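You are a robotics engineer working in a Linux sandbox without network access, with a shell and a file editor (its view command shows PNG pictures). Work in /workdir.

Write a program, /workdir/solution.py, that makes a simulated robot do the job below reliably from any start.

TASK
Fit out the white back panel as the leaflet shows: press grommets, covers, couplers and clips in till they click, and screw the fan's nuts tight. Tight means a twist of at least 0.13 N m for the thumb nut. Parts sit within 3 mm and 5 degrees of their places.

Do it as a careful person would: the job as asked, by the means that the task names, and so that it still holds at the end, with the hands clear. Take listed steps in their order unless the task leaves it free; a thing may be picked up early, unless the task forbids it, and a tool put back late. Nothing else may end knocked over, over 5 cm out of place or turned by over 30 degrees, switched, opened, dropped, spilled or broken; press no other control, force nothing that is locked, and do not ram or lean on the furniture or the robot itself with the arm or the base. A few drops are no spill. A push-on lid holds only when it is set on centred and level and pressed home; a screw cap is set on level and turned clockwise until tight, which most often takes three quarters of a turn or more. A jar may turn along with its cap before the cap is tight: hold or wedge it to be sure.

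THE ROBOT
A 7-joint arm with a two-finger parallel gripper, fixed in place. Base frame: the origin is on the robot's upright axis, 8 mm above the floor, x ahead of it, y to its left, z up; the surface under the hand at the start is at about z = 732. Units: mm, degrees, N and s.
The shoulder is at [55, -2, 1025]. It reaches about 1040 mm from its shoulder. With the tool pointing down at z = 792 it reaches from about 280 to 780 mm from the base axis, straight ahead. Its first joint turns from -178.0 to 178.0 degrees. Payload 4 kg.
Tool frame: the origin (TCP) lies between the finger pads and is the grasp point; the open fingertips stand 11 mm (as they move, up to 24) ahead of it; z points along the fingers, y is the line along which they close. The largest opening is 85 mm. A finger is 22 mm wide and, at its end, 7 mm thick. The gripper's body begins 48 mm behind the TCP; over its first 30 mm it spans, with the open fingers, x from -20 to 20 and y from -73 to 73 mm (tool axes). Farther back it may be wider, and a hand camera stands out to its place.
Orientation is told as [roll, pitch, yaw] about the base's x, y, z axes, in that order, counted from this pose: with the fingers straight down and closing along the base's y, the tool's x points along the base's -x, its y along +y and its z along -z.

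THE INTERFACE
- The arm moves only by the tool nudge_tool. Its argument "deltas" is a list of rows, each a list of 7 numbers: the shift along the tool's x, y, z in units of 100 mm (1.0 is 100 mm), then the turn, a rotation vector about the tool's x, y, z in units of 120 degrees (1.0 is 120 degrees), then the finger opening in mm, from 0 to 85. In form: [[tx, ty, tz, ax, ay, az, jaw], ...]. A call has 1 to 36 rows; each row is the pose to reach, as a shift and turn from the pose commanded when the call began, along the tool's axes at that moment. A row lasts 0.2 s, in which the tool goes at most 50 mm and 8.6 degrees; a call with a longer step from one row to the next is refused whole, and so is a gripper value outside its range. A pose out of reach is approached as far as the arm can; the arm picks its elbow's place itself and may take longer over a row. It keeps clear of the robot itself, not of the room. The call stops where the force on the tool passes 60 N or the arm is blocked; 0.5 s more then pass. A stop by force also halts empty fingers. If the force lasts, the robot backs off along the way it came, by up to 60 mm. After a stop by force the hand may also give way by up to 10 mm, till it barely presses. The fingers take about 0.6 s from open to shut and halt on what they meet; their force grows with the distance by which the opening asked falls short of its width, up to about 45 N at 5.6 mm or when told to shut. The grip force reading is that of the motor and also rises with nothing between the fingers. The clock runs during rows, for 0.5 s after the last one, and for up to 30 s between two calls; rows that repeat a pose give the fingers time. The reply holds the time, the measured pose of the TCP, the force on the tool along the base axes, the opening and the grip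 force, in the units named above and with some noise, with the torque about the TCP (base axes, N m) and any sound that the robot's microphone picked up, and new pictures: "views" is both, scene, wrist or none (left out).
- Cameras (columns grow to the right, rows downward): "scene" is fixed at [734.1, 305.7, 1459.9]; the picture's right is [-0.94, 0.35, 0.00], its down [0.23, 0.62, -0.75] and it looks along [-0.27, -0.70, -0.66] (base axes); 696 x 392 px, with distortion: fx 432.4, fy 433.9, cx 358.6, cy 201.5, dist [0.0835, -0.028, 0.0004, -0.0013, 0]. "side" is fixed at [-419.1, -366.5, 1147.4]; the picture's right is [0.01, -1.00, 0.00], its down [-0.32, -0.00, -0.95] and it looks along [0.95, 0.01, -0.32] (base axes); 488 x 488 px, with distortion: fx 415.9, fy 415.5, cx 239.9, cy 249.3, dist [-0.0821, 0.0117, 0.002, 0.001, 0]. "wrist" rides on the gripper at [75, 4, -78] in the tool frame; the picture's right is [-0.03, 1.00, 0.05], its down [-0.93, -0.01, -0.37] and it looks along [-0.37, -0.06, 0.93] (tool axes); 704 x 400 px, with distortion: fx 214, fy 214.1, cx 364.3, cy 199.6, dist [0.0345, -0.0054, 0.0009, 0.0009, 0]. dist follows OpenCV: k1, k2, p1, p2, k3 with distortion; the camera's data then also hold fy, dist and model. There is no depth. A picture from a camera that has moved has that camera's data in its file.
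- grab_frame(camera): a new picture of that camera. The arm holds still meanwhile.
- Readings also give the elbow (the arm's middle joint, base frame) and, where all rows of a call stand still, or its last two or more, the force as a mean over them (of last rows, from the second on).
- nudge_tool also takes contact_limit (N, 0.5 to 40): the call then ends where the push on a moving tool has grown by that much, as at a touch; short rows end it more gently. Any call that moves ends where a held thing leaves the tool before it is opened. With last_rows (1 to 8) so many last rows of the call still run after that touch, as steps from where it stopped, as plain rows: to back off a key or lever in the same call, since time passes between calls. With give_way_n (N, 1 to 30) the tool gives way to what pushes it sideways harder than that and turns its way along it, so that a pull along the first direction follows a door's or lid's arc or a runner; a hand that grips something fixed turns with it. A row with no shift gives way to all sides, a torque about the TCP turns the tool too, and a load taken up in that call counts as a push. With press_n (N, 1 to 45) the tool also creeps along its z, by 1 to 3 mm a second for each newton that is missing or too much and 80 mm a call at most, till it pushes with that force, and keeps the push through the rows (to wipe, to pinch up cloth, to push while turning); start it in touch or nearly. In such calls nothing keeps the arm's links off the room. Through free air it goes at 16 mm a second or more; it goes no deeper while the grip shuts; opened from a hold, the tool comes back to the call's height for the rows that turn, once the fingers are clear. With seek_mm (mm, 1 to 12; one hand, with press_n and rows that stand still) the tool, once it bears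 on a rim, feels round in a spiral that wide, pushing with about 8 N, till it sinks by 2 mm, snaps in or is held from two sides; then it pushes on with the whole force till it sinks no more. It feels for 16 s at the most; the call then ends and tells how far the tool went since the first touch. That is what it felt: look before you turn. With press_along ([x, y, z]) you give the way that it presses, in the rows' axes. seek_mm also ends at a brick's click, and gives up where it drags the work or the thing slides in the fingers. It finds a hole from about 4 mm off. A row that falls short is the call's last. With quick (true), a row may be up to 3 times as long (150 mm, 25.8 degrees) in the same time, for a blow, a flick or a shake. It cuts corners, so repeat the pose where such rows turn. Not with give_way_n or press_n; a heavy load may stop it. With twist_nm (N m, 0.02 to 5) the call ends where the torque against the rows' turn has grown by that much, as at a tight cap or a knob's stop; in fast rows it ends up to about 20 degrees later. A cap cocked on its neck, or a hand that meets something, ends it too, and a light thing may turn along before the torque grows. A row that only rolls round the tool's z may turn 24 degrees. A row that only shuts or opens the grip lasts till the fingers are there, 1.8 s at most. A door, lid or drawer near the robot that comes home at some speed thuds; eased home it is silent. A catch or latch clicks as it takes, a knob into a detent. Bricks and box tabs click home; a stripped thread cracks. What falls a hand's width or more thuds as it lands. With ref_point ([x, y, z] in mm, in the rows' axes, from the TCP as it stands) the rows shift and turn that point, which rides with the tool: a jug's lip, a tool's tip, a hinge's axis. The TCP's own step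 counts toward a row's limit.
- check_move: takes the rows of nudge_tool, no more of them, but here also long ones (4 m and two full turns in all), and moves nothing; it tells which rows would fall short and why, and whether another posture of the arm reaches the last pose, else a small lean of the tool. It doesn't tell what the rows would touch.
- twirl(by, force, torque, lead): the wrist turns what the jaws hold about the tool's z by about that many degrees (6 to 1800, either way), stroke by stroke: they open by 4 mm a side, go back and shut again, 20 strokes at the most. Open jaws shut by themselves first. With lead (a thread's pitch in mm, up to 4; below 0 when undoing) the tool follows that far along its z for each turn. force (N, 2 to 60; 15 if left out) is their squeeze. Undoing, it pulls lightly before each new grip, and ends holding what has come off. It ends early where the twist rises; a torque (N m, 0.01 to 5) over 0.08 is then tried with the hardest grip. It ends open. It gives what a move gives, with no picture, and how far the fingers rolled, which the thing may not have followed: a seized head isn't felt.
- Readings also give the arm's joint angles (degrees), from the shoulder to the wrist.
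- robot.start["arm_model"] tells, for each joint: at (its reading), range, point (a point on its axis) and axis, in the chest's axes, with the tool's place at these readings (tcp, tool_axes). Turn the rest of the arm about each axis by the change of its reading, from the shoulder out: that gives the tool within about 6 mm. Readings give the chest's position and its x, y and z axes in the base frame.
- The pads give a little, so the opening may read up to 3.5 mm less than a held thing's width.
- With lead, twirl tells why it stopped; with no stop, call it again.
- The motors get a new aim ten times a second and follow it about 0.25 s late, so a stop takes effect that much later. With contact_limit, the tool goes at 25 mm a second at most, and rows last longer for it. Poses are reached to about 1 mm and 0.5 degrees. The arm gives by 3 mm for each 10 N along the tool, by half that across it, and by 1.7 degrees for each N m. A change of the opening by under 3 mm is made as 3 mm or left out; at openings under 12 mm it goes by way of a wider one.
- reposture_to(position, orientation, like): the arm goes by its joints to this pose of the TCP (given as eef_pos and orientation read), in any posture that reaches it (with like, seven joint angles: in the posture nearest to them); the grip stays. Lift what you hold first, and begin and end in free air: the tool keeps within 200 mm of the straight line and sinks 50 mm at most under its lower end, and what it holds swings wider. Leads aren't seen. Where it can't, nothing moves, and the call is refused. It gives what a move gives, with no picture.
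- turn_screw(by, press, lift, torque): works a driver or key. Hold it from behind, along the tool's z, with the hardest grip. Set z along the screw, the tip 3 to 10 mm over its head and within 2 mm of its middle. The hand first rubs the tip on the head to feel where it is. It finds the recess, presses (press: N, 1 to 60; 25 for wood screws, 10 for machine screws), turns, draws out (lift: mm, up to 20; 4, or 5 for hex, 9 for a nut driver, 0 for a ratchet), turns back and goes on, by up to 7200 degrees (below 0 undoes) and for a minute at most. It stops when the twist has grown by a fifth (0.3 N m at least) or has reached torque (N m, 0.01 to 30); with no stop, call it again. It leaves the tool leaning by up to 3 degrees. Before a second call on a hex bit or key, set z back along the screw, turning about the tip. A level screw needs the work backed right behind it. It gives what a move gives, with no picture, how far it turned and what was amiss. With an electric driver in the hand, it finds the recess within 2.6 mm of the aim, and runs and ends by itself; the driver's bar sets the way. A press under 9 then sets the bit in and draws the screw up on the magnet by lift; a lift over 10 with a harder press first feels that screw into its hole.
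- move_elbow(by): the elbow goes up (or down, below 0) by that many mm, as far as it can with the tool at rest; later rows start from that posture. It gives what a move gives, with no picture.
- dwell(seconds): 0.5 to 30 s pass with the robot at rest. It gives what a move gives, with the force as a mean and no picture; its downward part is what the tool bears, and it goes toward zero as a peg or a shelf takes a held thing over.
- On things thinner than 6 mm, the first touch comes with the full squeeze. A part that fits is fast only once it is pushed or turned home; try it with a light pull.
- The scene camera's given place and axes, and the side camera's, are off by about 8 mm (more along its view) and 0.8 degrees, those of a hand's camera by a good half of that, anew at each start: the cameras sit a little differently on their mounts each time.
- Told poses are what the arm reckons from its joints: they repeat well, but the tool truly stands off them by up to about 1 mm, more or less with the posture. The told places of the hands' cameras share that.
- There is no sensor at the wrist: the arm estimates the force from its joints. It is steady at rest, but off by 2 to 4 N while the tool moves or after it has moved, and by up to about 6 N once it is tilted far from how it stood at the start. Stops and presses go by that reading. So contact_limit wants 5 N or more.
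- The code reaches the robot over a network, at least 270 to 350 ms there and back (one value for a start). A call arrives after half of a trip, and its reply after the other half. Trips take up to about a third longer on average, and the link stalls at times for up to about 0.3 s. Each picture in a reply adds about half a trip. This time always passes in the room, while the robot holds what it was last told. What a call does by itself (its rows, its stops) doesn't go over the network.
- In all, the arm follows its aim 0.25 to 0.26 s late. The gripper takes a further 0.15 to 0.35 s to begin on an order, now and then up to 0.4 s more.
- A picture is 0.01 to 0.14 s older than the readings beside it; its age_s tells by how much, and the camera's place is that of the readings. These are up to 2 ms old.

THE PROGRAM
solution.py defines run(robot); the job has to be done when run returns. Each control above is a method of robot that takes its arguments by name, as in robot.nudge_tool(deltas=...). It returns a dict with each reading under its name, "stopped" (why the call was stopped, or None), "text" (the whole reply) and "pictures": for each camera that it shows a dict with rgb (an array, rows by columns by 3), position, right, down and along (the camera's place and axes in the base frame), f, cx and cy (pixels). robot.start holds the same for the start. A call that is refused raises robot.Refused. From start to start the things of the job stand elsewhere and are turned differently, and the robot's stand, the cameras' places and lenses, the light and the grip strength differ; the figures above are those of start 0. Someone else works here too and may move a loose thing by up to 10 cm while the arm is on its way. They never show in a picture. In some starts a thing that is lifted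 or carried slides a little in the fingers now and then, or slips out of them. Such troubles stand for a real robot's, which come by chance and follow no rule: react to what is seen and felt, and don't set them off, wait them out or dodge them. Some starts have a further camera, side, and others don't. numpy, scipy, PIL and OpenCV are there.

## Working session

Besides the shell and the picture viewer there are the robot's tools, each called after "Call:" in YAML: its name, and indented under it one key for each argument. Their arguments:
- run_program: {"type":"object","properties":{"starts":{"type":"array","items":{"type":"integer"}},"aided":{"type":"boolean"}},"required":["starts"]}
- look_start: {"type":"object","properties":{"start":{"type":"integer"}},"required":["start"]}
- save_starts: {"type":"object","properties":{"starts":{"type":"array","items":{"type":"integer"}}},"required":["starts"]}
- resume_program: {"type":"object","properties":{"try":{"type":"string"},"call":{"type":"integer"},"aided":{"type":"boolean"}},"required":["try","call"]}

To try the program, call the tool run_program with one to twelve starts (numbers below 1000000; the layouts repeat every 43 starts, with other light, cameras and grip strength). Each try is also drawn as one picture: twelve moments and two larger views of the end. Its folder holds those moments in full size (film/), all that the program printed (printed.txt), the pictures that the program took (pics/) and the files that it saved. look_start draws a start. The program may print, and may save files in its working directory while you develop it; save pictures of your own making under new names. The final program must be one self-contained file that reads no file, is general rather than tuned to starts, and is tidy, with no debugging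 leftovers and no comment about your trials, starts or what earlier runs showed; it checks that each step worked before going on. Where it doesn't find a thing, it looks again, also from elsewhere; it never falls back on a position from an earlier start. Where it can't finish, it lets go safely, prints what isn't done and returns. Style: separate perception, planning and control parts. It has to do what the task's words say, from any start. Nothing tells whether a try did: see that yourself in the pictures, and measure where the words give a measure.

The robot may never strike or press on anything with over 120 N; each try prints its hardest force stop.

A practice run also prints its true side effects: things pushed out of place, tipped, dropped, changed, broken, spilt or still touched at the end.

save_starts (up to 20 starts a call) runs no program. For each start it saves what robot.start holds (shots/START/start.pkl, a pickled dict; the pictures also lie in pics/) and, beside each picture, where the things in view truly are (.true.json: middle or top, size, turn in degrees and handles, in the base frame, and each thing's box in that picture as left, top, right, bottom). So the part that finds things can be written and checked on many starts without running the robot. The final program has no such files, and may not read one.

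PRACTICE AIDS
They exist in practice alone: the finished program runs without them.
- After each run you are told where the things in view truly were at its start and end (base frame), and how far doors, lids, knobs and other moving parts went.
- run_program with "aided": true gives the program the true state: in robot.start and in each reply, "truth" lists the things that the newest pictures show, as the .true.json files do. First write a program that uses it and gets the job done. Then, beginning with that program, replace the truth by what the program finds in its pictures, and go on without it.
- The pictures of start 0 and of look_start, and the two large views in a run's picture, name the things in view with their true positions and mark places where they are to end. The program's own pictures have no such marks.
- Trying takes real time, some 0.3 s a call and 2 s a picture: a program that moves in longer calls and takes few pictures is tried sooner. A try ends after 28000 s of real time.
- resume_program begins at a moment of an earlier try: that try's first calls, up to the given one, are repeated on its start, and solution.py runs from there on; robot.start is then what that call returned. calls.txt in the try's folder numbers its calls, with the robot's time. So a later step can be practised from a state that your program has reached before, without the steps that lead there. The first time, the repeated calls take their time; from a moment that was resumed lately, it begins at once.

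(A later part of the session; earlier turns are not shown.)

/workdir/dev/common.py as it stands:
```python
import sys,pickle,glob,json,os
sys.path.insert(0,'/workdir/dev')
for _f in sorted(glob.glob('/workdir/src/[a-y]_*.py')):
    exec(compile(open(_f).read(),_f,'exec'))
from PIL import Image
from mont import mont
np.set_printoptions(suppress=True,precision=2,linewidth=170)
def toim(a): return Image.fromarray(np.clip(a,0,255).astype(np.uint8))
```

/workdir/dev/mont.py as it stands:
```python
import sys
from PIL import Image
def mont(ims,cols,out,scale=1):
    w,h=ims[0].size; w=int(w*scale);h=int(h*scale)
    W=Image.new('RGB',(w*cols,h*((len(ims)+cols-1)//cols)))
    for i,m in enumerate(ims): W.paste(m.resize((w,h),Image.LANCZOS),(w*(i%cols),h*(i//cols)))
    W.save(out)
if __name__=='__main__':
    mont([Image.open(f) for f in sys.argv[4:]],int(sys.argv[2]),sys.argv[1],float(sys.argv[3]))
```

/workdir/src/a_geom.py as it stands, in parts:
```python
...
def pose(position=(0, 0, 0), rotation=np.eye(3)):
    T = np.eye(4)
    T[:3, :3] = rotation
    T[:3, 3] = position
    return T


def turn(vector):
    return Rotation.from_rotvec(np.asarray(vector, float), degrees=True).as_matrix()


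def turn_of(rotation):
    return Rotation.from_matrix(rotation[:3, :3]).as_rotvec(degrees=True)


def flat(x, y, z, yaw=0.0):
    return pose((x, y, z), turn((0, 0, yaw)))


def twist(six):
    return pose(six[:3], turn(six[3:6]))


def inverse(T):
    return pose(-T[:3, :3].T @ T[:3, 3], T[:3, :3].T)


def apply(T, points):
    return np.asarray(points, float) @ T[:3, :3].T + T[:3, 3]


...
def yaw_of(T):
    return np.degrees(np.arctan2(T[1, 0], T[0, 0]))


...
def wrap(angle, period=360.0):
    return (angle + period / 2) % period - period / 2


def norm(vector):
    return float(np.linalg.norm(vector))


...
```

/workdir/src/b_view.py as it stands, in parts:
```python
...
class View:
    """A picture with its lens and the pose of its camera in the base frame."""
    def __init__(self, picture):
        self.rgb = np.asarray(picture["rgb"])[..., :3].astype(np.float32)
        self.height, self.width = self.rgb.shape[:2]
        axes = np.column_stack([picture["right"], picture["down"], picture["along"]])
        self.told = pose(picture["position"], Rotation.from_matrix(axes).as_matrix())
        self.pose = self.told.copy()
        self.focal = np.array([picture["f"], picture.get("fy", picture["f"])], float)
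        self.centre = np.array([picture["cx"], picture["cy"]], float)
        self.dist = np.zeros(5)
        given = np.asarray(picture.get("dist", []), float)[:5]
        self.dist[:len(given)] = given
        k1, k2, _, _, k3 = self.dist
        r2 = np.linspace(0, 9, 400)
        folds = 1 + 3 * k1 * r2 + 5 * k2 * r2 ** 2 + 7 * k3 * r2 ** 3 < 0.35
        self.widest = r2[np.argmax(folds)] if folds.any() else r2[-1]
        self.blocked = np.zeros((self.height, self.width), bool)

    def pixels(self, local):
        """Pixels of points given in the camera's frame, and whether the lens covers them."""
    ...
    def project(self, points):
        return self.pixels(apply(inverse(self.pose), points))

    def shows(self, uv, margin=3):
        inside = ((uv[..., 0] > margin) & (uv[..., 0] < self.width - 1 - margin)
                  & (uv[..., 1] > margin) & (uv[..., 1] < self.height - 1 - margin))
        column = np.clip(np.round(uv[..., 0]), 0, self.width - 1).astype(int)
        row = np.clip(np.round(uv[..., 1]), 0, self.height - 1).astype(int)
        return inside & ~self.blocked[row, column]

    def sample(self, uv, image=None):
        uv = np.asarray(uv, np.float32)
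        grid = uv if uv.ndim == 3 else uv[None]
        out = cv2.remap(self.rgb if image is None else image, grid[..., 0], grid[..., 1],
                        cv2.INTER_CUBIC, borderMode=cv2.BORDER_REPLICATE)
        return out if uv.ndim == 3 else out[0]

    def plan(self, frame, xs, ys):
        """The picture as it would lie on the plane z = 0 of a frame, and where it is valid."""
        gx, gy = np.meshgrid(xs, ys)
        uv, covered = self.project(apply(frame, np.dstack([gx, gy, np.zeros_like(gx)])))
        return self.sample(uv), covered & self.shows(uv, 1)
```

View /workdir/dev/a.png

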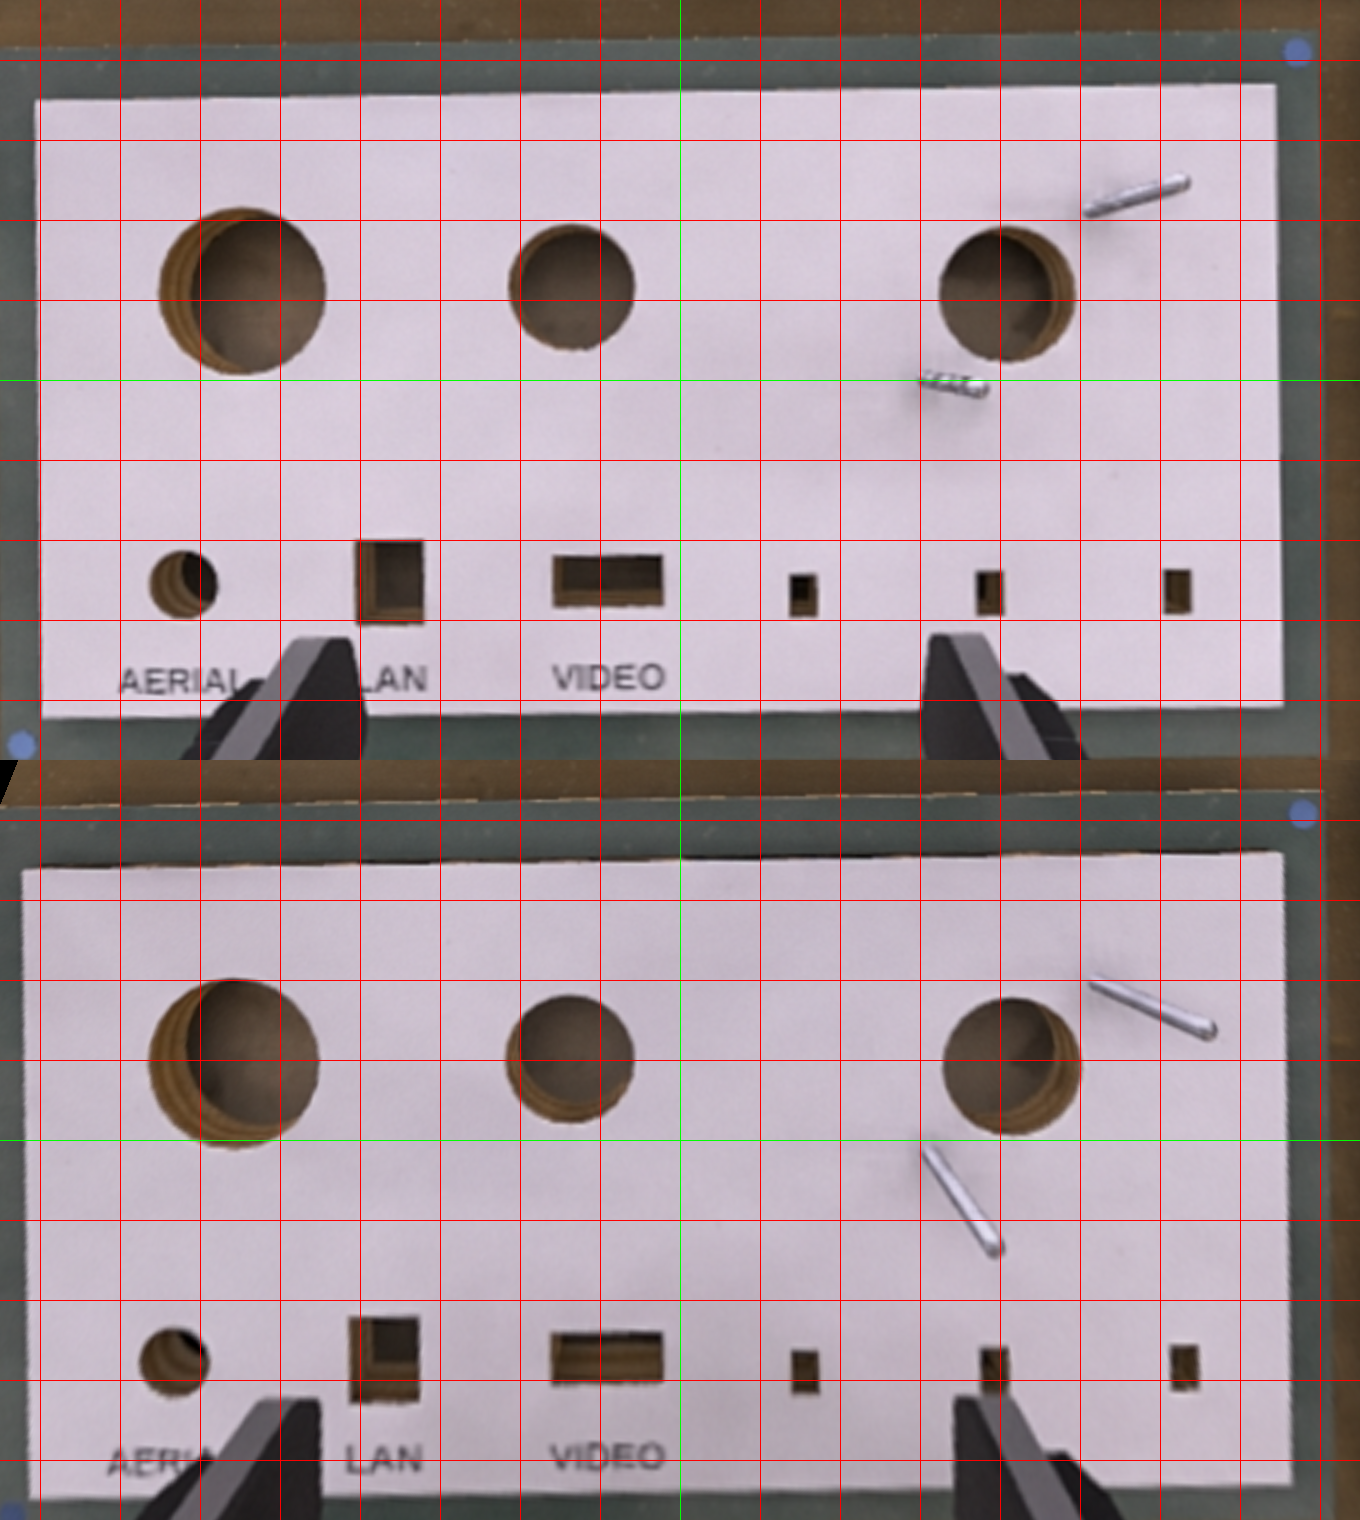

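```bash
cd /workdir; cat > dev/t2.py <<'E'
from common import *
o=pickle.load(open('/workdir/runs/005_start10/out.pkl','rb'))
V=[View(x['pictures']['wrist']) for x in o]
feats=[('r',0,0,300,150),('c',-100,28,40,0),('c',-20.5,28,30.5,0),('c',84.5,25,32.7,0),('c',-115,-43,16.5,0),('r',-65.3,-43,16.5,20.5),('r',-12.7,-43,26.5,12.5),('r',34.5,-47,6.5,10.5),('r',79.6,-47,6.5,10.5),('r',124.8,-47,6.5,10.5)]
G0=np.array([f[1:] for f in feats],float)
def pts(G):
    P=[];N=[];I=[]
    for k,(f,g) in enumerate(zip(feats,G)):
        if f[0]=='c':
            a=np.linspace(0,2*np.pi,60,endpoint=False);n=np.c_[np.cos(a),np.sin(a)];p=g[:2]+n*g[2]/2
        else:
            m=40 if k==0 else 8
            t=np.linspace(-.75,.75,m) if k else np.linspace(-.97,.97,m);one=np.ones(m)
            q=np.r_[np.c_[one,t],np.c_[-one,t],np.c_[t,one],np.c_[t,-one]];n=np.where(abs(q)==1,q,0);p=g[:2]+q*g[2:]/2
        P.append(p);N.append(n if k else -n);I+= [k]*len(p)
    P=np.vstack(P);N=np.vstack(N)
    return np.c_[P,0*P[:,0]],np.c_[N,0*P[:,0]],np.array(I)
def meas(v,C,G,L):
    P,N,I=pts(G)
    uv,cov=v.pixels(apply(C,P));T=np.cross(UP,N)
    t=v.pixels(apply(C,P+.2*T))[0]-uv;n=np.c_[t[:,1],-t[:,0]];n/=np.linalg.norm(n,axis=1)[:,None]+1e-9
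    n*=np.sign(((v.pixels(apply(C,P+.2*N))[0]-uv)*n).sum(1))[:,None]
    s=np.arange(-L-1.5,L+1.51,.25)
    pr=v.sample(uv[:,None]+s[None,:,None]*n[:,None]).mean(2)
    g=pr[:,6:]-pr[:,:-6];s2=s[3:-3]
    k=np.clip(g.argmax(1),1,len(s2)-2);r=np.arange(len(k))
    a,b,c=g[r,k-1],g[r,k],g[r,k+1]
    off=s2[k]+.25*np.clip(.5*(a-c)/np.minimum(a-2*b+c,-1e-6),-1,1)
    ok=cov&v.shows(uv,6)&(b>30)&(abs(off)<L-.3)
    return ok,uv+off[:,None]*n,n
P0=flat(406,-300,762,-125)
use=list(range(1,14))
Cs=[];Ms=[]
for i in use:
    v=V[i];C=inverse(v.told)@P0
    for L in (16,12,8,5,3,2):
        ok,q,n=meas(v,C,G0,L);P=pts(G0)[0]
        f=lambda x:((v.pixels(apply(C@twist(x),P[ok]))[0]-q[ok])*n[ok]).sum(1)
        r=least_squares(f,np.zeros(6),loss='cauchy',f_scale=L/6);C=C@twist(r.x)
    Cs.append(C);Ms.append(meas(v,C,G0,2));print(i,ok.sum(),np.median(abs(r.fun)).round(3),(v.told@C)[:3,3],turn_of(v.told@C))
import copy
for freeK in (0,1):
    def F(x):
        G=G0.copy();G[1:]+=x[:36].reshape(9,4);P=pts(G)[0];out=[]
        for j,i in enumerate(use):
            v=copy.copy(V[i]);ok,q,n=Ms[j]
            if freeK: v.focal=v.focal+x[37:39];v.centre=v.centre+x[39:41];v.dist=v.dist+np.r_[x[41:45]*.01,0]
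            out.append(((v.pixels(apply(Cs[j]@twist(x[45+6*j:51+6*j]),P[ok]))[0]-q[ok])*n[ok]).sum(1)+x[36])
        return np.concatenate(out+[x*1e-3])
    r=least_squares(F,np.zeros(45+6*len(use)),loss='cauchy',f_scale=.2,max_nfev=25)
    print(G0[1:]+r.x[:36].reshape(9,4),'bias',r.x[36],'K',r.x[37:45],'mad',np.median(abs(r.fun)))
    C2=[Cs[j]@twist(r.x[45+6*j:51+6*j]) for j in range(len(use))]
    def H(x):
        out=[]
        for j,i in enumerate(use):
            D=inverse(P0@twist(x[6:]))@V[i].told@twist(x[:6])@C2[j]
            Dc=inverse(V[i].told@twist(x[:6]))@P0@twist(x[6:])@inverse(C2[j])
            out.append(np.r_[Dc[:3,3],turn_of(Dc)*3])
        return np.concatenate(out)
    h=least_squares(H,np.zeros(12));print(h.x,(P0@twist(h.x[6:]))[:3,3])
    if not freeK: print(h.fun.reshape(-1,6)/[1,1,1,3,3,3])
E
python3 dev/t2.py
```

```text
1 474 0.186 [ 413.15 -299.4   770.31] [   0.15    0.25 -124.28]
2 512 0.15 [ 410.63 -294.85  770.05] [   0.12    0.14 -124.38]
3 548 0.184 [ 405.5 -293.1  770.1] [   0.08    0.08 -124.33]
4 515 0.154 [ 400.82 -295.68  770.21] [   0.12   -0.15 -124.32]
5 477 0.177 [ 399.05 -300.69  770.38] [   0.27   -0.18 -124.31]
6 551 0.19 [ 405.12 -292.71  768.37] [  -0.17   -0.05 -124.37]
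7 489 0.25 [ 406.64 -293.26  771.61] [   0.37    0.   -124.35]
8 405 0.232 [ 406.29 -292.98  770.69] [  -0.03   -0.17 -124.33]
9 251 0.277 [ 406.64 -292.48  770.5 ] [  -0.11   -0.08 -124.28]
10 466 0.272 [ 405.53 -292.86  770.57] [   0.17   -0.25 -124.34]
11 169 0.272 [ 405.36 -292.55  767.39] [  -1.3     0.91 -124.01]
12 377 0.234 [ 405.04 -292.43  769.74] [  -0.01    0.12 -124.29]
13 203 0.236 [ 405.24 -291.64  769.62] [  -0.07    0.22 -124.26]
[[-100.12   28.04   40.88    0.  ]
 [ -20.06   28.04   30.96    0.  ]
 [  85.07   25.06   33.14    0.  ]
 [-115.22  -43.03   16.96   -0.  ]
 [ -65.15  -43.01   17.08   21.01]
 [ -12.09  -43.14   27.13   12.81]
 [  35.01  -47.16    7.07   10.86]
 [  80.08  -47.06    7.04   11.1 ]
 [ 125.17  -47.03    7.07   11.07]] bias -0.22425428622593144 K [-0.  0. -0. -0. -0.  0. -0.  0.] mad 0.11783798295348774
[ 6.46 -5.07 -0.04 -0.02 -0.33  0.4  -0.29  0.11  6.23  0.07  0.04  0.25] [ 406.25 -299.82  768.23]
[[ 0.07 -0.01 -0.06  0.07 -0.02 -0.03]
 [-0.12  0.19  0.06  0.01  0.06 -0.02]
 [ 0.03  0.21 -0.01  0.04  0.04  0.01]
 [-0.09  0.23 -0.01  0.02  0.01  0.01]
 [ 0.02 -0.02  0.04  0.01  0.01 -0.02]
 [ 0.28  0.11 -0.11  0.06 -0.03 -0.  ]
 [-0.03  0.06  0.07 -0.05  0.04  0.03]
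 [-0.03 -0.17 -0.02  0.04 -0.01  0.01]
 [-0.02 -0.15 -0.02 -0.01 -0.01  0.02]
 [-0.32 -0.22  0.13 -0.    0.   -0.01]
 [-0.01 -0.13 -0.34 -0.14 -0.11  0.01]
 [-0.09  0.03 -0.04 -0.    0.04 -0.  ]
 [ 0.3  -0.14  0.31 -0.04 -0.03 -0.  ]]
[[-100.16   28.05   40.96   -0.  ]
 [ -20.03   28.05   31.03    0.  ]
 [  85.16   25.03   33.2    -0.  ]
 [-115.2   -43.09   16.99    0.  ]
 [ -65.11  -43.08   17.13   21.06]
 [ -12.02  -43.21   27.18   12.86]
 [  35.1   -47.23    7.12   10.91]
 [  80.16  -47.13    7.08   11.15]
 [ 125.21  -47.09    7.12   11.12]] bias -0.26308861864482436 K [ 1.32  1.13 -0.55  0.15  0.2  -0.11  0.01  0.01] mad 0.11077482400904763
[ 6.2  -5.12 -0.9  -0.06 -0.34  0.38 -0.37  0.22  6.32  0.04  0.05  0.27] [ 406.39 -299.82  768.32]
```

```bash
cd /workdir
cat > dev/t3.py <<'E'
from common import *
o=pickle.load(open('/workdir/runs/005_start10/out.pkl','rb'))
V=[View(x['pictures']['wrist']) for x in o]
for v in V: v.pose=v.told@twist([6.46,-5.07,-0.04,-0.02,-0.33,0.4])
P=flat(406.25,-299.82,756.2,-124.75)
L=[(14,-328,60,8,0),(14,-242,60,8,0),(15,-328,-25,10,0),(15,-242,-25,10,0),(16,-340,-95,16,0),(16,-340,-95,8,0),(16,-285,-95,11,0),(16,-229,-95,11,0),(19,285,-95,16,0),(17,251,63,15,-15),(17,321,39,9,-7),(18,250,2,13,0)]
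ims=[]
xs=np.arange(-30,30,1/7)
for i,x,y,z,a in L:
    im,ok=V[i].plan(P@flat(x,y,z,a),xs,-xs); im=np.ascontiguousarray(255*(np.clip(im,0,255)/255)**.6)
    for t in range(-25,26,5):
        for s in range(-25,26,5): cv2.circle(im,((t+30)*7,(s+30)*7),2 if t*s==0 else 1,(255,0,0),-1)
    ims.append(toim(im))
mont(ims,4,'/workdir/dev/a.png')
E
python3 dev/t3.py
```

```text
(no output)
```

View /workdir/dev/a.png

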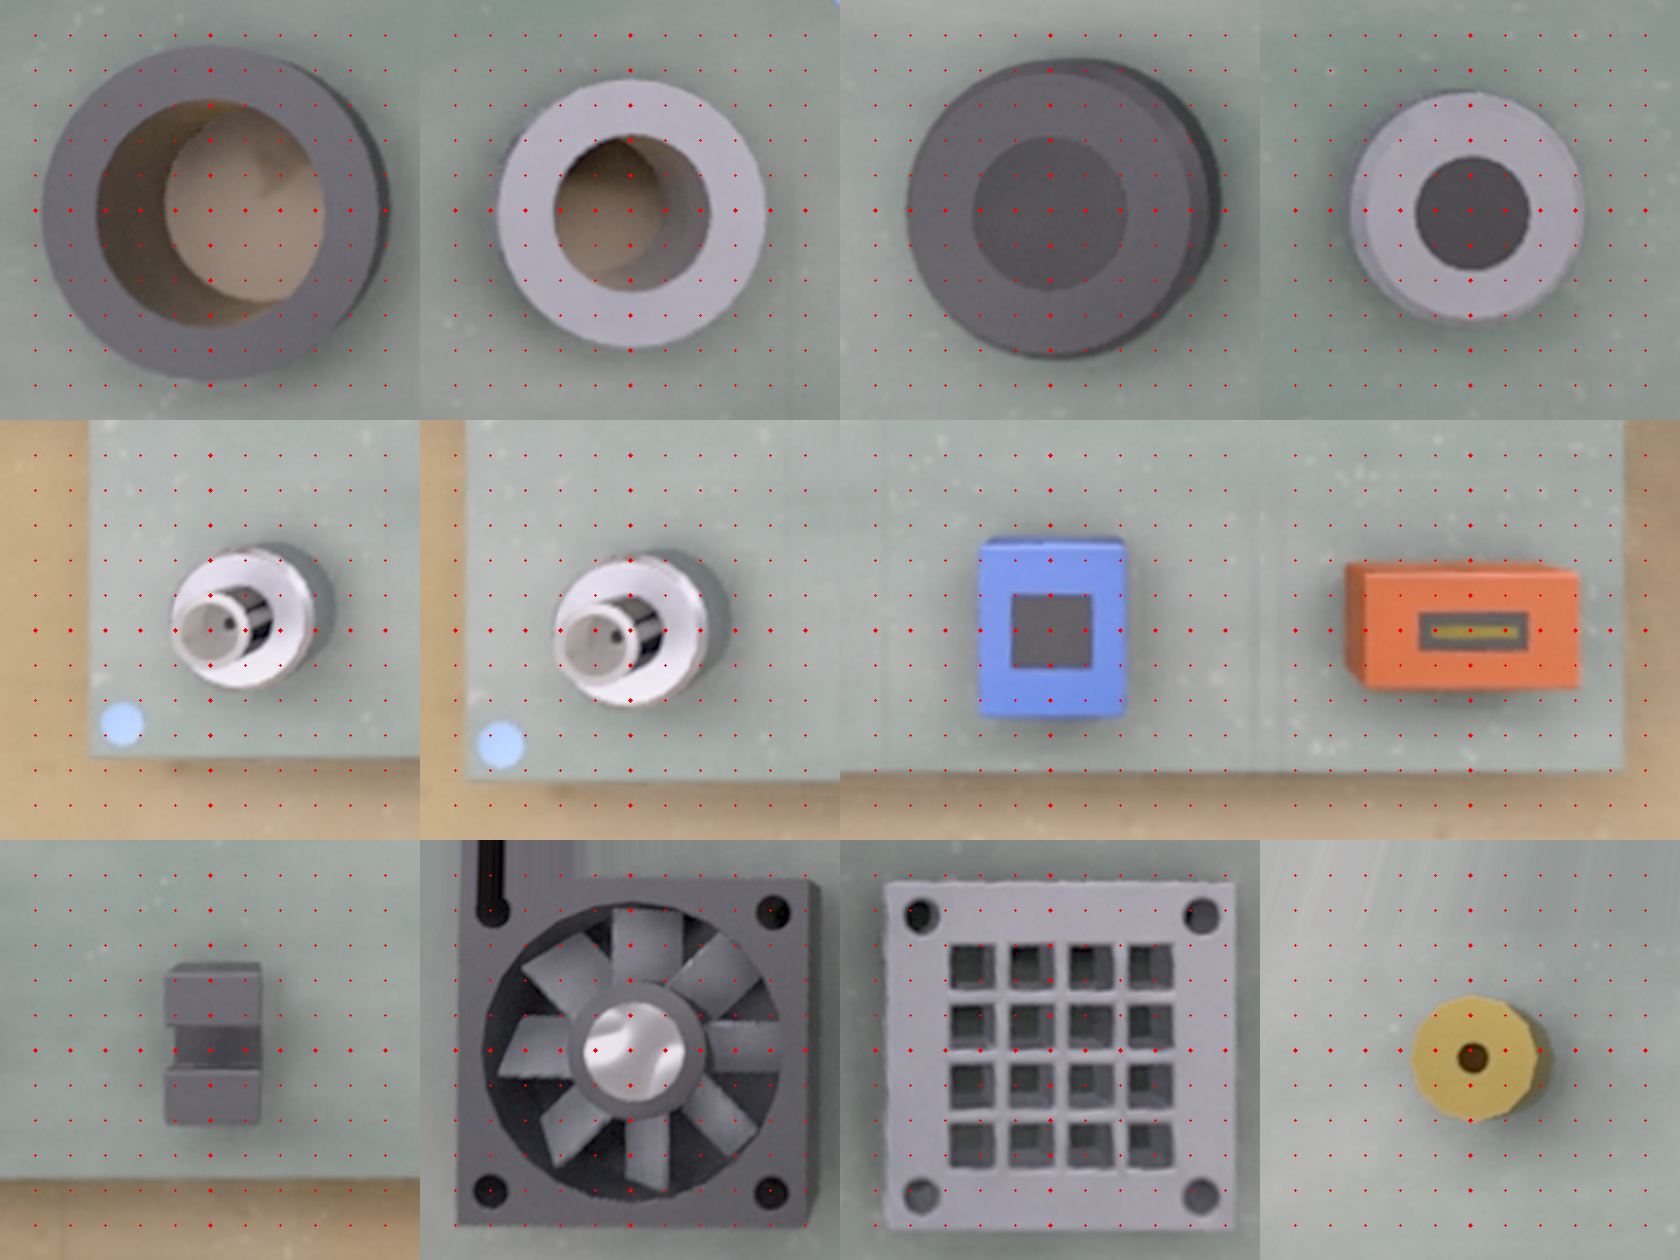

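```bash
cd /workdir; cat > src/c_shapes.py <<'E'

# ======================================================================================
# Perception 2: shapes, made of upright cylinders and boxes with marks on their faces
# ======================================================================================

SPACING = 1.2


def segment(start, end, spacing=SPACING):
    """Samples of a straight edge, as rows of point and direction."""
    start, end = np.asarray(start, float), np.asarray(end, float)
    length = norm(end - start)
    inset = min(0.9, 0.4 * length) / length
    along = np.linspace(inset, 1 - inset, max(2, int(length / spacing)))[:, None]
    return np.hstack([start + along * (end - start), np.tile((end - start) / length, (len(along), 1))])


def ring(diameter, z, at=(0, 0), spacing=SPACING):
    a = np.linspace(0, 2 * np.pi, max(16, int(np.pi * diameter / spacing)), endpoint=False)
    r = diameter / 2
    return np.column_stack([at[0] + r * np.cos(a), at[1] + r * np.sin(a), np.full(len(a), z),
                            -np.sin(a), np.cos(a), np.zeros(len(a))])


def corners(width, depth, z, at=(0, 0)):
    return np.array([[at[0] + i * width / 2, at[1] + j * depth / 2, z]
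                     for i, j in ((-1, -1), (1, -1), (1, 1), (-1, 1))])


def oblong(width, depth, z, at=(0, 0), spacing=SPACING):
    c = corners(width, depth, z, at)
    return np.vstack([segment(c[i], c[(i + 1) % 4], spacing) for i in range(4)])


def slab_span(origins, steps, low, high):
    steps = np.where(np.abs(steps) < 1e-9, 1e-9, steps)
    a, b = (low - origins) / steps, (high - origins) / steps
    return np.minimum(a, b), np.maximum(a, b)


class Box:
    def __init__(self, width, depth, low, high, at=(0, 0)):
        self.low = np.array([at[0] - width / 2, at[1] - depth / 2, low], float)
        self.high = np.array([at[0] + width / 2, at[1] + depth / 2, high], float)
        bottom, top = corners(width, depth, low, at), corners(width, depth, high, at)
        self.hull = np.vstack([bottom, top])
        self.rims = np.vstack([oblong(width, depth, low, at), oblong(width, depth, high, at)]
                              + [segment(a, b) for a, b in zip(bottom, top)])

    def edges(self, eye):
        return self.rims

    def cuts(self, origins, steps, skin):
        enter, leave = slab_span(origins, steps, self.low + skin, self.high - skin)
        return np.maximum(enter.max(1), 0) < np.minimum(leave.min(1), 1)


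class Cylinder:
    def __init__(self, diameter, low, high, at=(0, 0)):
        self.radius, self.low, self.high, self.at = diameter / 2, low, high, np.array(at, float)
        self.rims = np.vstack([ring(diameter, low, at), ring(diameter, high, at)])
        self.hull = np.vstack([ring(diameter, z, at, 5)[:, :3] for z in (low, high)])

    def edges(self, eye):
        toward = eye[:2] - self.at
        if norm(toward) <= self.radius:
            return self.rims
        middle, half = np.arctan2(toward[1], toward[0]), np.arccos(self.radius / norm(toward))
        feet = [self.at + self.radius * np.array([np.cos(a), np.sin(a)]) for a in (middle - half, middle + half)]
        return np.vstack([self.rims] + [segment((*foot, self.low), (*foot, self.high)) for foot in feet])

    def cuts(self, origins, steps, skin):
        enter, leave = slab_span(origins[:, 2], steps[:, 2], self.low + skin, self.high - skin)
        o, d = origins[:, :2] - self.at, steps[:, :2]
        a, b = (d * d).sum(1) + 1e-9, (o * d).sum(1)
        square = b * b - a * ((o * o).sum(1) - (self.radius - skin) ** 2)
        root = np.sqrt(np.maximum(square, 0))
        enter, leave = np.maximum(enter, (-b - root) / a), np.minimum(leave, (-b + root) / a)
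        return (square > 0) & (np.maximum(enter, 0) < np.minimum(leave, 1))


class Shape:
    def __init__(self, solids, marks=()):
        self.solids = solids
        self.marks = np.vstack(list(marks) + [np.zeros((0, 6))])
        self.hull = np.vstack([solid.hull for solid in solids])

    def hides(self, T, points, eye, skin=0.05):
        """Which points this shape, standing at T, hides from the eye."""
        back = inverse(T)
        origins = apply(back, points)
        steps = apply(back, eye) - origins
        return np.any([solid.cuts(origins, steps, skin) for solid in self.solids], axis=0)

    def edges(self, T, eye):
        """The edges that face the eye, as points and directions in the shape's frame."""
        local = apply(inverse(T), eye)
        samples = np.vstack([self.marks] + [solid.edges(local) for solid in self.solids])
        samples = samples[~self.hides(T, apply(T, samples[:, :3]), eye)]
        return samples[:, :3], samples[:, 3:]

E
cat > src/d_things.py <<'E'

# ======================================================================================
# The things of the job. A part's origin is the middle of the face on which it seats;
# the panel's is the middle of its top, with y away from the robot.
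# ======================================================================================

PANEL_SIZE = (300.0, 150.0)
PANEL_HOLES = {
    "large grommet": ((-100, 28), (40.9,)), "small grommet": ((-20, 28), (30.9,)),
    "fan": ((85, 25), (33.0,)), "aerial coupler": ((-115, -43), (16.9,)),
    "network coupler": ((-65, -43), (17.0, 21.0)), "video coupler": ((-12, -43), (27.0, 13.0)),
    "clip 1": ((35, -47), (7.0, 11.0)), "clip 2": ((80, -47), (7.0, 11.0)), "clip 3": ((125, -47), (7.0, 11.0)),
}
STUD_PLACES = ((65, 5), (105, 45))
STUD_TOP = 34.0
STUDS = Shape([Cylinder(4, 0, STUD_TOP, at) for at in STUD_PLACES])
TRAY_LEVEL = -12.0
BENCH_LEVEL = -28.0
SQUARE = [(i, j) for i in (-20, 20) for j in (-20, 20)]
MESH = [(i * 8.5, j * 8.5) for i in (-1.5, -0.5, 0.5, 1.5) for j in (-1.5, -0.5, 0.5, 1.5)]


class Kind:
    """size: the head across x and y; peg: how far it reaches under its seat;
    period: the turn after which it looks the same (0 if round)."""

    def __init__(self, name, shape, size, top, peg, period):
        self.name, self.shape, self.size, self.top, self.peg, self.period = name, shape, size, top, peg, period


KINDS = {kind.name: kind for kind in (
    Kind("large grommet", Shape([Cylinder(48, 0, 8), Cylinder(40, -11, 0)], [ring(32.6, 8)]), (48, 48), 8, 11, 0),
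    Kind("small grommet", Shape([Cylinder(38, 0, 8), Cylinder(30, -11, 0)], [ring(22.6, 8)]), (38, 38), 8, 11, 0),
    Kind("large cover", Shape([Cylinder(44, 0, 8), Cylinder(32, -7, 0)], [ring(40, 10), ring(22, 10)]),
         (44, 44), 10, 7, 0),
    Kind("small cover", Shape([Cylinder(34, 0, 8), Cylinder(22, -7, 0)], [ring(30, 10), ring(16.4, 10)]),
         (34, 34), 10, 7, 0),
    Kind("aerial coupler", Shape([Cylinder(22, 0, 8), Cylinder(9.5, 8, 16), Cylinder(16, -11, 0)]),
         (22, 22), 16, 11, 0),
    Kind("network coupler", Shape([Box(21, 25, 0, 11), Box(16, 20, -11, 0)], [oblong(11.5, 10.5, 11)]),
         (21, 25), 11, 11, 180),
    Kind("video coupler", Shape([Box(31, 17, 0, 11), Box(26, 12, -11, 0)], [oblong(15.5, 5.5, 11)]),
         (31, 17), 11, 11, 180),
    Kind("clip", Shape([Box(14, 22, 0, 7), Box(14, 7.8, 13, 16, (0, 7.1)), Box(14, 7.8, 13, 16, (0, -7.1)),
                        Box(14, 3, 7, 13, (0, 9.5)), Box(14, 3, 7, 13, (0, -9.5)), Box(6, 10, -10, 0)]),
         (14, 22), 16, 10, 180),
    Kind("fan", Shape([Box(50, 50, 0, 15)], [ring(43, 15), ring(14, 15)] + [ring(5, 15, at) for at in SQUARE]),
         (50, 50), 15, 0, 90),
    Kind("guard", Shape([Box(50, 50, 0, 9)], [oblong(6.5, 6.5, 9, at, 3) for at in MESH]
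                        + [ring(5, 9, at) for at in SQUARE]), (50, 50), 9, 0, 90),
    Kind("nut", Shape([Cylinder(17.7, 0, 13)], [ring(4.4, 13)]), (18, 18), 13, 0, 0),
)}

E
cat > src/e_fit.py <<'E'

# ======================================================================================
# Perception 3: fitting shapes to pictures
# ======================================================================================


def image_normals(view, points, directions):
    """Pixels of edge samples, their unit normals in the picture and whether they are in view."""
    uv, covered = view.project(points)
    along = view.project(points + 0.2 * directions)[0] - uv
    normals = np.column_stack([along[:, 1], -along[:, 0]])
    normals /= np.linalg.norm(normals, axis=1, keepdims=True) + 1e-9
    return uv, normals, covered & view.shows(uv)


def find_edges(view, uv, normals, reach, signed=False):
    """Offset along each normal to the likeliest edge, and that edge's contrast.
    With signed, only edges that get darker along the normal count."""
    step = 0.25
    s = np.arange(-reach - 1.0, reach + 1.0 + step / 2, step)
    line = uv[:, None] + s[None, :, None] * normals[:, None]
    across = 0.8 * np.column_stack([-normals[:, 1], normals[:, 0]])[:, None]
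    profile = (view.sample(line) + view.sample(line + across) + view.sample(line - across)) / 3
    change = profile[:, 6:] - profile[:, :-6]
    contrast = np.maximum(-change.mean(2), 0) if signed else np.sqrt((change ** 2).mean(2))
    before, here, after = contrast[:, :-2], contrast[:, 1:-1], contrast[:, 2:]
    s = s[4:-4]
    merit = np.where((here >= before) & (here > after), here * np.exp(-(s / reach) ** 2), 0)
    rows, best = np.arange(len(uv)), merit.argmax(1)
    a, b, c = before[rows, best], here[rows, best], after[rows, best]
    offset = s[best] + step * np.clip(0.5 * (a - c) / np.minimum(a - 2 * b + c, -1e-6), -1, 1)
    return offset, np.where(merit[rows, best] > 0, b, 0)


class Match:
    """Edge samples of a model, tied to the edges found for them in one view."""

    def __init__(self, view, T, points, directions, reach, signed=False):
        uv, normals, seen = image_normals(view, apply(T, points), directions @ T[:3, :3].T)
        self.view, self.points, self.normals = view, points[seen], normals[seen]
        self.offset = self.contrast = np.zeros(0)
        if seen.any():
            self.offset, self.contrast = find_edges(view, uv[seen], self.normals, reach, signed)
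        self.found = uv[seen] + self.offset[:, None] * self.normals
        least = 25.0 if signed else 3.0
        self.weight = np.clip((self.contrast - least) / (least + 9.0), 0, 1)

    def errors(self, in_camera):
        uv = self.view.pixels(apply(in_camera, self.points))[0]
        return ((uv - self.found) * self.normals).sum(1)


def solve_pose(matches, T, give, scale, anchor):
    """The pose that suits the matches best. give: how far it may depart from the anchor
    along and about the anchor's axes (0 holds it)."""
    give = np.asarray(give, float)
    free = give > 0
    change = inverse(anchor) @ T
    state = np.r_[change[:3, 3], turn_of(change)] * free
    cameras = [inverse(match.view.pose) @ anchor for match in matches]
    weight = np.concatenate([match.weight for match in matches])

    def errors(x):
        moved = twist(x)
        return np.concatenate([match.errors(camera @ moved) for match, camera in zip(matches, cameras)])

    for _ in range(3):
        e = errors(state)
        slope = np.column_stack([(errors(state + 0.01 * axis) - e) / 0.01 for axis in np.eye(6)[free]])
        w = weight / (1 + (e / scale) ** 2)
        stiffness = 1 / give[free] ** 2
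        state[free] -= np.linalg.solve((slope.T * w) @ slope + np.diag(stiffness),
                                       (slope.T * w) @ e + stiffness * state[free])
    return anchor @ twist(state)


def visible_edges(view, shape, T, floor, screens):
    """The shape's edges over the height floor that none of the screens (shape, pose) hides."""
    eye = view.pose[:3, 3]
    points, directions = shape.edges(T, eye)
    world = apply(T, points)
    keep = world[:, 2] > floor - 0.6
    for screen, place in screens:
        keep &= ~screen.hides(place, world, eye, -0.6)
    return points[keep], directions[keep]


def fit_shape(views, shape, T, give, reaches=(3, 2, 1.5, 1.2), sunk=True, screens=(), anchor=None):
    """Refine a shape's pose. sunk: what lies under its seat is hidden in a hole.
    Returns the pose and the share of its outline that the pictures bear out."""
    anchor = T if anchor is None else anchor
    for reach in (*reaches, None):
        floor = T[2, 3] - 0.03 * np.ptp(shape.hull[:, 0]) if sunk else -np.inf
        matches = [Match(view, T, *visible_edges(view, shape, T, floor, list(screens) + view.screens), reach or 1.5)
                   for view in views]
        if sum(len(match.points) for match in matches) < 20:
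            return T, 0.0
        if reach:
            T = solve_pose(matches, T, give, reach / 3, anchor)
    agree = np.concatenate([(np.abs(match.offset) < 0.8) * np.clip(match.contrast / 4 - 0.75, 0, 1)
                            for match in matches])
    return T, float(agree.mean())


def grain_field(rgb, valid, blur):
    """Edge direction (as doubled angle) times a saturating strength, for each pixel."""
    smooth = cv2.GaussianBlur(np.sqrt(np.maximum(rgb, 0) + 8), (0, 0), 0.7)
    gx, gy = (cv2.Sobel(smooth, cv2.CV_32F, i, j, ksize=3) / 8 for i, j in ((1, 0), (0, 1)))
    xx, yy, xy = (gx * gx).mean(2), (gy * gy).mean(2), (gx * gy).mean(2)
    field = np.dstack([xx - yy, 2 * xy]) / (xx + yy + 0.12 ** 2)[..., None]
    field[cv2.erode(valid.astype(np.uint8), np.ones((3, 3), np.uint8)) == 0] = 0
    return cv2.GaussianBlur(field, (0, 0), blur)


def peaks(score, count, apart):
    score, found = score.copy(), []
    for _ in range(count):
        row, column = np.unravel_index(score.argmax(), score.shape)
        found.append((row, column, float(score[row, column])))
        score[max(row - apart, 0):row + apart + 1, max(column - apart, 0):column + apart + 1] = -9
    return found


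def propose(view, kind, frame, half, count):
    """Likely poses of an upright part that seats on the frame's plane, within half (x, y) of its origin."""
    cell = 0.75
    rim = int(np.hypot(*kind.size) / 2 / cell) + 2
    xs, ys = (np.arange(-int(h / cell) - rim, int(h / cell) + rim + 1) * cell for h in half)
    samples = np.vstack([kind.shape.marks] + [solid.rims for solid in kind.shape.solids])
    samples = samples[np.abs(samples[:, 5]) < 0.5]
    levels, counts = np.unique(samples[samples[:, 2] > 7.5, 2], return_counts=True)
    yaws = np.arange(0, kind.period, 5.0) if kind.period else [0.0]
    scores = 0
    for level in levels[counts > 0.15 * counts.sum()]:
        field = grain_field(*view.plan(frame @ flat(0, 0, level), xs, ys), blur=0.8)
        face = samples[samples[:, 2] == level]
        maps = []
        for yaw in yaws:
            spot = np.round(face[:, :3] @ turn((0, 0, yaw)).T / cell).astype(int) + rim
            angle = 2 * (np.arctan2(face[:, 4], face[:, 3]) + np.radians(yaw + 90))
            stencil = np.zeros((2 * rim + 1, 2 * rim + 1, 2), np.float32)
            np.add.at(stencil, (spot[:, 1], spot[:, 0]), np.column_stack([np.cos(angle), np.sin(angle)]))
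            maps.append(cv2.matchTemplate(field, stencil, cv2.TM_CCORR))
        scores = scores + np.array(maps)
    return [frame @ flat(xs[column + rim], ys[row + rim], 0, yaws[scores[:, row, column].argmax()])
            for row, column, _ in peaks(scores.max(0), count, int(4 / cell))]

E
cat > src/f_panel.py <<'E'

# ======================================================================================
# Perception 4: the panel, and the hand camera's true seat
# ======================================================================================

SEARCH_HEIGHT = 768.0
PANEL_GIVE = (30, 30, 30, 5, 5, 10)


def panel_edges(covered=()):
    """Edge samples of the panel's top; each has the white on its left."""
    outline = oblong(*PANEL_SIZE, 0, spacing=4.0)
    holes = np.vstack([ring(size[0], 0, at, 1.5) if len(size) == 1 else oblong(*size, 0, at)
                       for name, (at, size) in PANEL_HOLES.items() if name not in covered])
    samples = np.vstack([outline, holes * [1, 1, 1, -1, -1, -1]])
    return samples[:, :3], samples[:, 3:]


def match_panel(view, T, reach, screens=()):
    points, directions = panel_edges()
    keep = np.ones(len(points), bool)
    for screen, place in [(STUDS, T)] + list(screens) + view.screens:
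        keep &= ~screen.hides(place, apply(T, points), view.pose[:3, 3], -1.5)
    return Match(view, T, points[keep], -directions[keep], reach, signed=True)


def fit_panel(view, T, reaches, give=PANEL_GIVE, screens=()):
    """Refine the panel's pose. Returns it and the share of its edges that the picture bears out."""
    anchor = T
    for reach in reaches:
        match = match_panel(view, T, reach, screens)
        if match.weight.sum() < 40:
            return T, 0.0
        T = solve_pose([match], T, give, reach / 4, anchor)
    match = match_panel(view, T, 2, screens)
    return T, float(np.mean((np.abs(match.offset) < 1.0) & (match.weight > 0))) if len(match.points) else 0.0


def panel_stencil(yaw, cell):
    half = int(195 / cell)
    grid = np.arange(-3 * half - 1, 3 * half + 2) * cell / 3
    x, y, _ = np.moveaxis(np.dstack([*np.meshgrid(grid, grid), np.zeros((len(grid),) * 2)]) @ turn((0, 0, yaw)), 2, 0)
    beyond = np.maximum(np.abs(x) - PANEL_SIZE[0] / 2, np.abs(y) - PANEL_SIZE[1] / 2)
    stencil = np.where(beyond < 0, np.where(beyond > -12, 1.0, 0.25), np.where(beyond < 12, -1.0, 0.0))
    for at, size in PANEL_HOLES.values():
        stencil[np.hypot(x - at[0], y - at[1]) < np.mean(size) / 2] = -2.5
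    stencil -= (beyond < 12) * stencil.sum() / (beyond < 12).sum()
    return cv2.resize(stencil.astype(np.float32), (2 * half + 1,) * 2, interpolation=cv2.INTER_AREA)


def search_panel(view, middle, half, height):
    """The likeliest panel within half of middle (x, y) at about that height, and its share."""
    cell = 5.0
    grid = np.arange(-half - 200, half + 200, cell)
    rgb, valid = view.plan(flat(*middle, height), grid, grid)
    if valid.sum() < 500:
        return None, 0.0
    light = np.log(np.maximum(rgb.min(2), 0) + 20)
    light[~valid] = np.median(light[valid])
    yaws = np.arange(0, 360, 4.0)
    scores = np.array([cv2.matchTemplate(light, panel_stencil(yaw, cell), cv2.TM_CCORR) for yaw in yaws])
    rim = (len(grid) - scores.shape[1]) // 2
    fits = []
    for row, column, _ in peaks(scores.max(0), 3, 10):
        for flip in (0, 180):
            guess = flat(middle[0] + grid[column + rim], middle[1] + grid[row + rim], height,
                         yaws[scores[:, row, column].argmax()] + flip)
            px = np.mean(view.focal) / norm(guess[:3, 3] - view.pose[:3, 3])
            reaches = [max(2.0, mm * px) for mm in (12, 9, 6, 4, 2, 1)]
            T, share = fit_panel(view, guess, reaches, (30, 30, 15, 1, 1, 10))
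            fits.append((share * holes_dark(view, T), T))
    share, T = max(fits, key=lambda fit: fit[0])
    return T, share


def holes_dark(view, T):
    """The share of the panel's large holes that look darker than the top beside them."""
    middles = np.array([(*at, 0) for at, size in PANEL_HOLES.values() if min(size) > 12])
    uv, covered = view.project(apply(T, middles))
    beside = view.project(apply(T, middles * [1, 0, 0] + [0, -15, 0]))[0]
    dark = view.sample(uv).mean(1) < 0.75 * view.sample(beside).mean(1)
    return float(np.mean(dark & covered & view.shows(uv)))


def calibrate(views, sightings):
    """From the panel as sighted in views from several poses: the camera's true seat relative
    to its told one, the panel's pose, and the mean misfit in mm."""
    seen = [inverse(view.pose) @ T for view, T in zip(views, sightings)]
    first = sightings[0]

    def misfit(x):
        gaps = [inverse(first @ twist(x[6:])) @ view.told @ twist(x[:6]) @ local for view, local in zip(views, seen)]
        return np.concatenate([np.r_[gap[:3, 3], 2.5 * turn_of(gap)] for gap in gaps])

    best = least_squares(misfit, np.zeros(12), loss="soft_l1", f_scale=0.5)
    return twist(best.x[:6]), first @ twist(best.x[6:]), float(np.abs(best.fun).mean())

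E
sed -i 's/        self.blocked = np.zeros((self.height, self.width), bool)/        self.screens = []/' src/b_view.py
python3 - <<'E'
p='/workdir/src/b_view.py';s=open(p).read()
a=s.index('        inside = ((uv');b=s.index('    def sample')
s=s[:a]+'''        return ((uv[..., 0] > margin) & (uv[..., 0] < self.width - 1 - margin)
                & (uv[..., 1] > margin) & (uv[..., 1] < self.height - 1 - margin))

'''+s[b:]
open(p,'w').write(s)
E
cat > dev/t4.py <<'E'
from common import *
import time
def truth(s):
    th={}
    for f in glob.glob(f'/workdir/shots/{s}/pics/*.true.json'):
        for t in json.load(open(f))['things']: th[t['name']]=t
    if 'back panel' in th:
        P=th['back panel'];return flat(*P['centre'][:2],P['foot_top_z'][0]+12,P['yaw'])
    g=th['network coupler'];return flat(*g['centre'][:2],g['foot_top_z'][0]+23,g['yaw'])@flat(285,95,0)
for s in sorted(int(x) for x in os.listdir('/workdir/shots')):
    d=pickle.load(open(f'/workdir/shots/{s}/start.pkl','rb'));P=truth(s);t0=time.time();out=[]
    for c,p in d['pictures'].items():
        T,sh=search_panel(View(p),(200,-100),700,SEARCH_HEIGHT)
        out.append('%s %.2f %4.0f %4.0f'%(c[:2],sh,norm((inverse(P)@T)[:3,3]),wrap(yaw_of(T)-yaw_of(P))) if T is not None else 'none')
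    print(s,' | '.join(out),'%.1fs'%(time.time()-t0))
E
python3 dev/t4.py
```

```text
0 sc 1.00   18   -0 | wr 1.00    8    0 | si 0.99    9    0 2.1s
1 sc 1.00   15    0 | wr 0.76    9   -0 | si 0.99    9    0 2.0s
2 sc 1.00   15    0 | wr 0.99    7   -0 | si 1.00   12    0 1.9s
3 sc 1.00   14   -0 | wr 0.99    3    0 | si 1.00   10    0 2.0s
4 sc 0.79    9   -0 | wr 1.00    7   -0 | si 1.00   11    0 1.9s
5 sc 1.00   10    0 | wr 1.00    8    0 | si 1.00   13   -0 2.0s
6 sc 1.00   14    0 | wr 1.00    5    0 | si 0.95   25   -0 2.0s
7 sc 1.00   15   -1 | wr 0.97   12   -0 | si 0.99    7   -0 2.0s
8 sc 1.00   20    1 | wr 1.00    7    0 | si 0.98    9    0 2.1s
9 sc 1.00   14    0 | wr 0.99    8    1 | si 0.97   14    0 2.1s
10 sc 1.00   17    1 | wr 0.99    8    1 | si 0.99   16    1 2.1s
11 sc 1.00   32    0 | wr 0.99   13    0 | si 1.00    3   -0 2.0s
12 sc 1.00    4   -1 | wr 0.83    5   -0 | si 1.00   15   -1 2.0s
13 sc 1.00    8   -0 | wr 0.83    2   -0 | si 1.00   10    0 2.1s
14 sc 1.00    5   -0 | wr 0.99   15   -0 | si 0.96   15    0 2.1s
15 sc 1.00   15   -0 | wr 1.00    2   -0 | si 0.99   13   -0 2.2s
16 sc 1.00   11   -1 | wr 0.99   11   -0 | si 1.00   12   -0 2.2s
17 sc 1.00   19   -1 | wr 1.00    7    0 | si 0.80   10    0 2.3s
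18 sc 1.00   17   -0 | wr 1.00   11    0 | si 0.97   10   -0 2.2s
19 sc 1.00   11   -1 | wr 0.95    8   -0 | si 0.98   13   -0 2.2s
20 sc 1.00    5   -0 | wr 0.94    1   -0 | si 1.00    6   -0 2.3s
21 sc 1.00   22    0 | wr 1.00    5   -0 | si 1.00    6   -0 2.2s
22 sc 1.00   21    1 | wr 1.00    8   -0 | si 1.00    3   -0 2.2s
23 sc 1.00   14    0 | wr 0.83   10    0 | si 1.00   12   -0 2.1s
24 sc 0.99   15   -0 | wr 0.96    5    0 | si 1.00   25    0 2.1s
25 sc 1.00   25   -1 | wr 1.00    2    0 | si 1.00    9    0 2.0s
26 sc 1.00   17    1 | wr 0.52    4    1 | si 1.00    8    1 1.9s
27 sc 1.00    7    0 | wr 0.96    4   -0 | si 0.95    5   -0 2.0s
28 sc 1.00   20   -1 | wr 1.00    7    0 | si 0.99   15   -0 2.0s
29 sc 1.00   14   -1 | wr 1.00   10   -1 | si 1.00   14   -0 2.1s
30 sc 1.00   19    0 | wr 0.99    7   -0 | si 1.00    8    0 2.0s
31 sc 1.00   18   -1 | wr 1.00    3    0 | si 0.99   18   -0 2.0s
32 sc 1.00   18   -0 | wr 1.00    7   -0 | si 0.93   13   -0 2.0s
33 sc 1.00    9   -1 | wr 0.83    4   -0 | si 1.00   11   -0 2.0s
34 sc 1.00   16   -0 | wr 0.98    5   -0 | si 1.00   17    0 1.9s
35 sc 1.00   22    0 | wr 1.00    7   -0 | si 1.00    3   -0 2.1s
36 sc 1.00   28    1 | wr 1.00    3   -1 | si 1.00    8   -0 2.1s
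37 sc 0.99   22    1 | wr 0.99    8    0 | si 1.00    5    0 2.0s
38 sc 1.00    9    0 | wr 0.95    9    1 | si 0.97   11    0 1.9s
39 sc 1.00   32    1 | wr 0.97    2    0 | si 0.96    8   -0 1.9s
40 sc 1.00   19    0 | wr 1.00    8    0 | si 1.00    7    0 2.0s
41 sc 0.83   24    1 | wr 1.00    9   -0 | si 1.00    5    0 2.1s
42 sc 1.00   12   -0 | wr 0.95    5   -0 | si 1.00   11    0 2.0s
43 sc 1.00   13    1 | wr 0.80    9    0 | si 0.98    4    0 2.0s
44 sc 1.00   30    0 | wr 0.83    7   -0 | si 0.98    6   -0 2.0s
45 sc 1.00   18   -0 | wr 1.00    5   -0 | si 1.00    5   -0 2.1s
46 sc 1.00   26   -0 | wr 0.96    3    0 | si 1.00   18    0 2.1s
47 sc 1.00   18   -1 | wr 1.00    7   -0 | si 1.00    5   -0 2.1s
48 sc 1.00   11   -0 | wr 1.00    6   -1 | si 0.99    4   -0 2.0s
49 sc 1.00    9    1 | wr 1.00    4    0 | si 1.00   15   -0 2.0s
50 sc 1.00    6   -1 | wr 0.96    5   -1 | si 1.00    7   -0 2.1s
51 sc 1.00    6    0 | wr 0.99    8    0 | si 1.00   10    1 2.1s
52 sc 1.00   15   -0 | wr 0.62    7   -0 | si 1.00   16   -1 2.1s
53 sc 1.00    3    1 | wr 0.60    6    0 | si 1.00    7    0 2.1s
54 sc 1.00   27   -1 | wr 0.90    2    0 | si 1.00   11    0 2.1s
55 sc 1.00   13   -1 | wr 0.99    6   -0 | si 1.00   11   -0 2.0s
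56 sc 1.00   29    1 | wr 0.97    6   -0 | si 1.00   17    0 2.0s
57 sc 1.00    9   -1 | wr 0.83    9   -0 | si 1.00    3   -0 1.9s
58 sc 1.00   12   -1 | wr 1.00    7   -1 | si 1.00    2   -0 2.0s
59 sc 1.00   10   -0 | wr 0.82    9   -0 | si 1.00    9   -0 2.0s
60 sc 1.00   14    1 | wr 1.00    9    0 | si 1.00   12    0 2.0s
71 sc 1.00   15    0 | wr 1.00    8    1 | si 0.99    9    0 2.0s
81 sc 1.00    6    0 | wr 0.83    8    1 | si 0.98   12   -0 2.1s
86 sc 1.00   14    0 | wr 1.00   13    0 | si 1.00   15   -0 2.1s
92 sc 0.83    8    1 | wr 1.00    7   -0 | si 0.99    8    0 2.1s
135 sc 1.00   16    1 | wr 0.97    5    0 | si 0.99   15   -0 2.1s
178 sc 1.00   28    1 | wr 1.00   13    0 | si 0.97    8    0 2.1s
```

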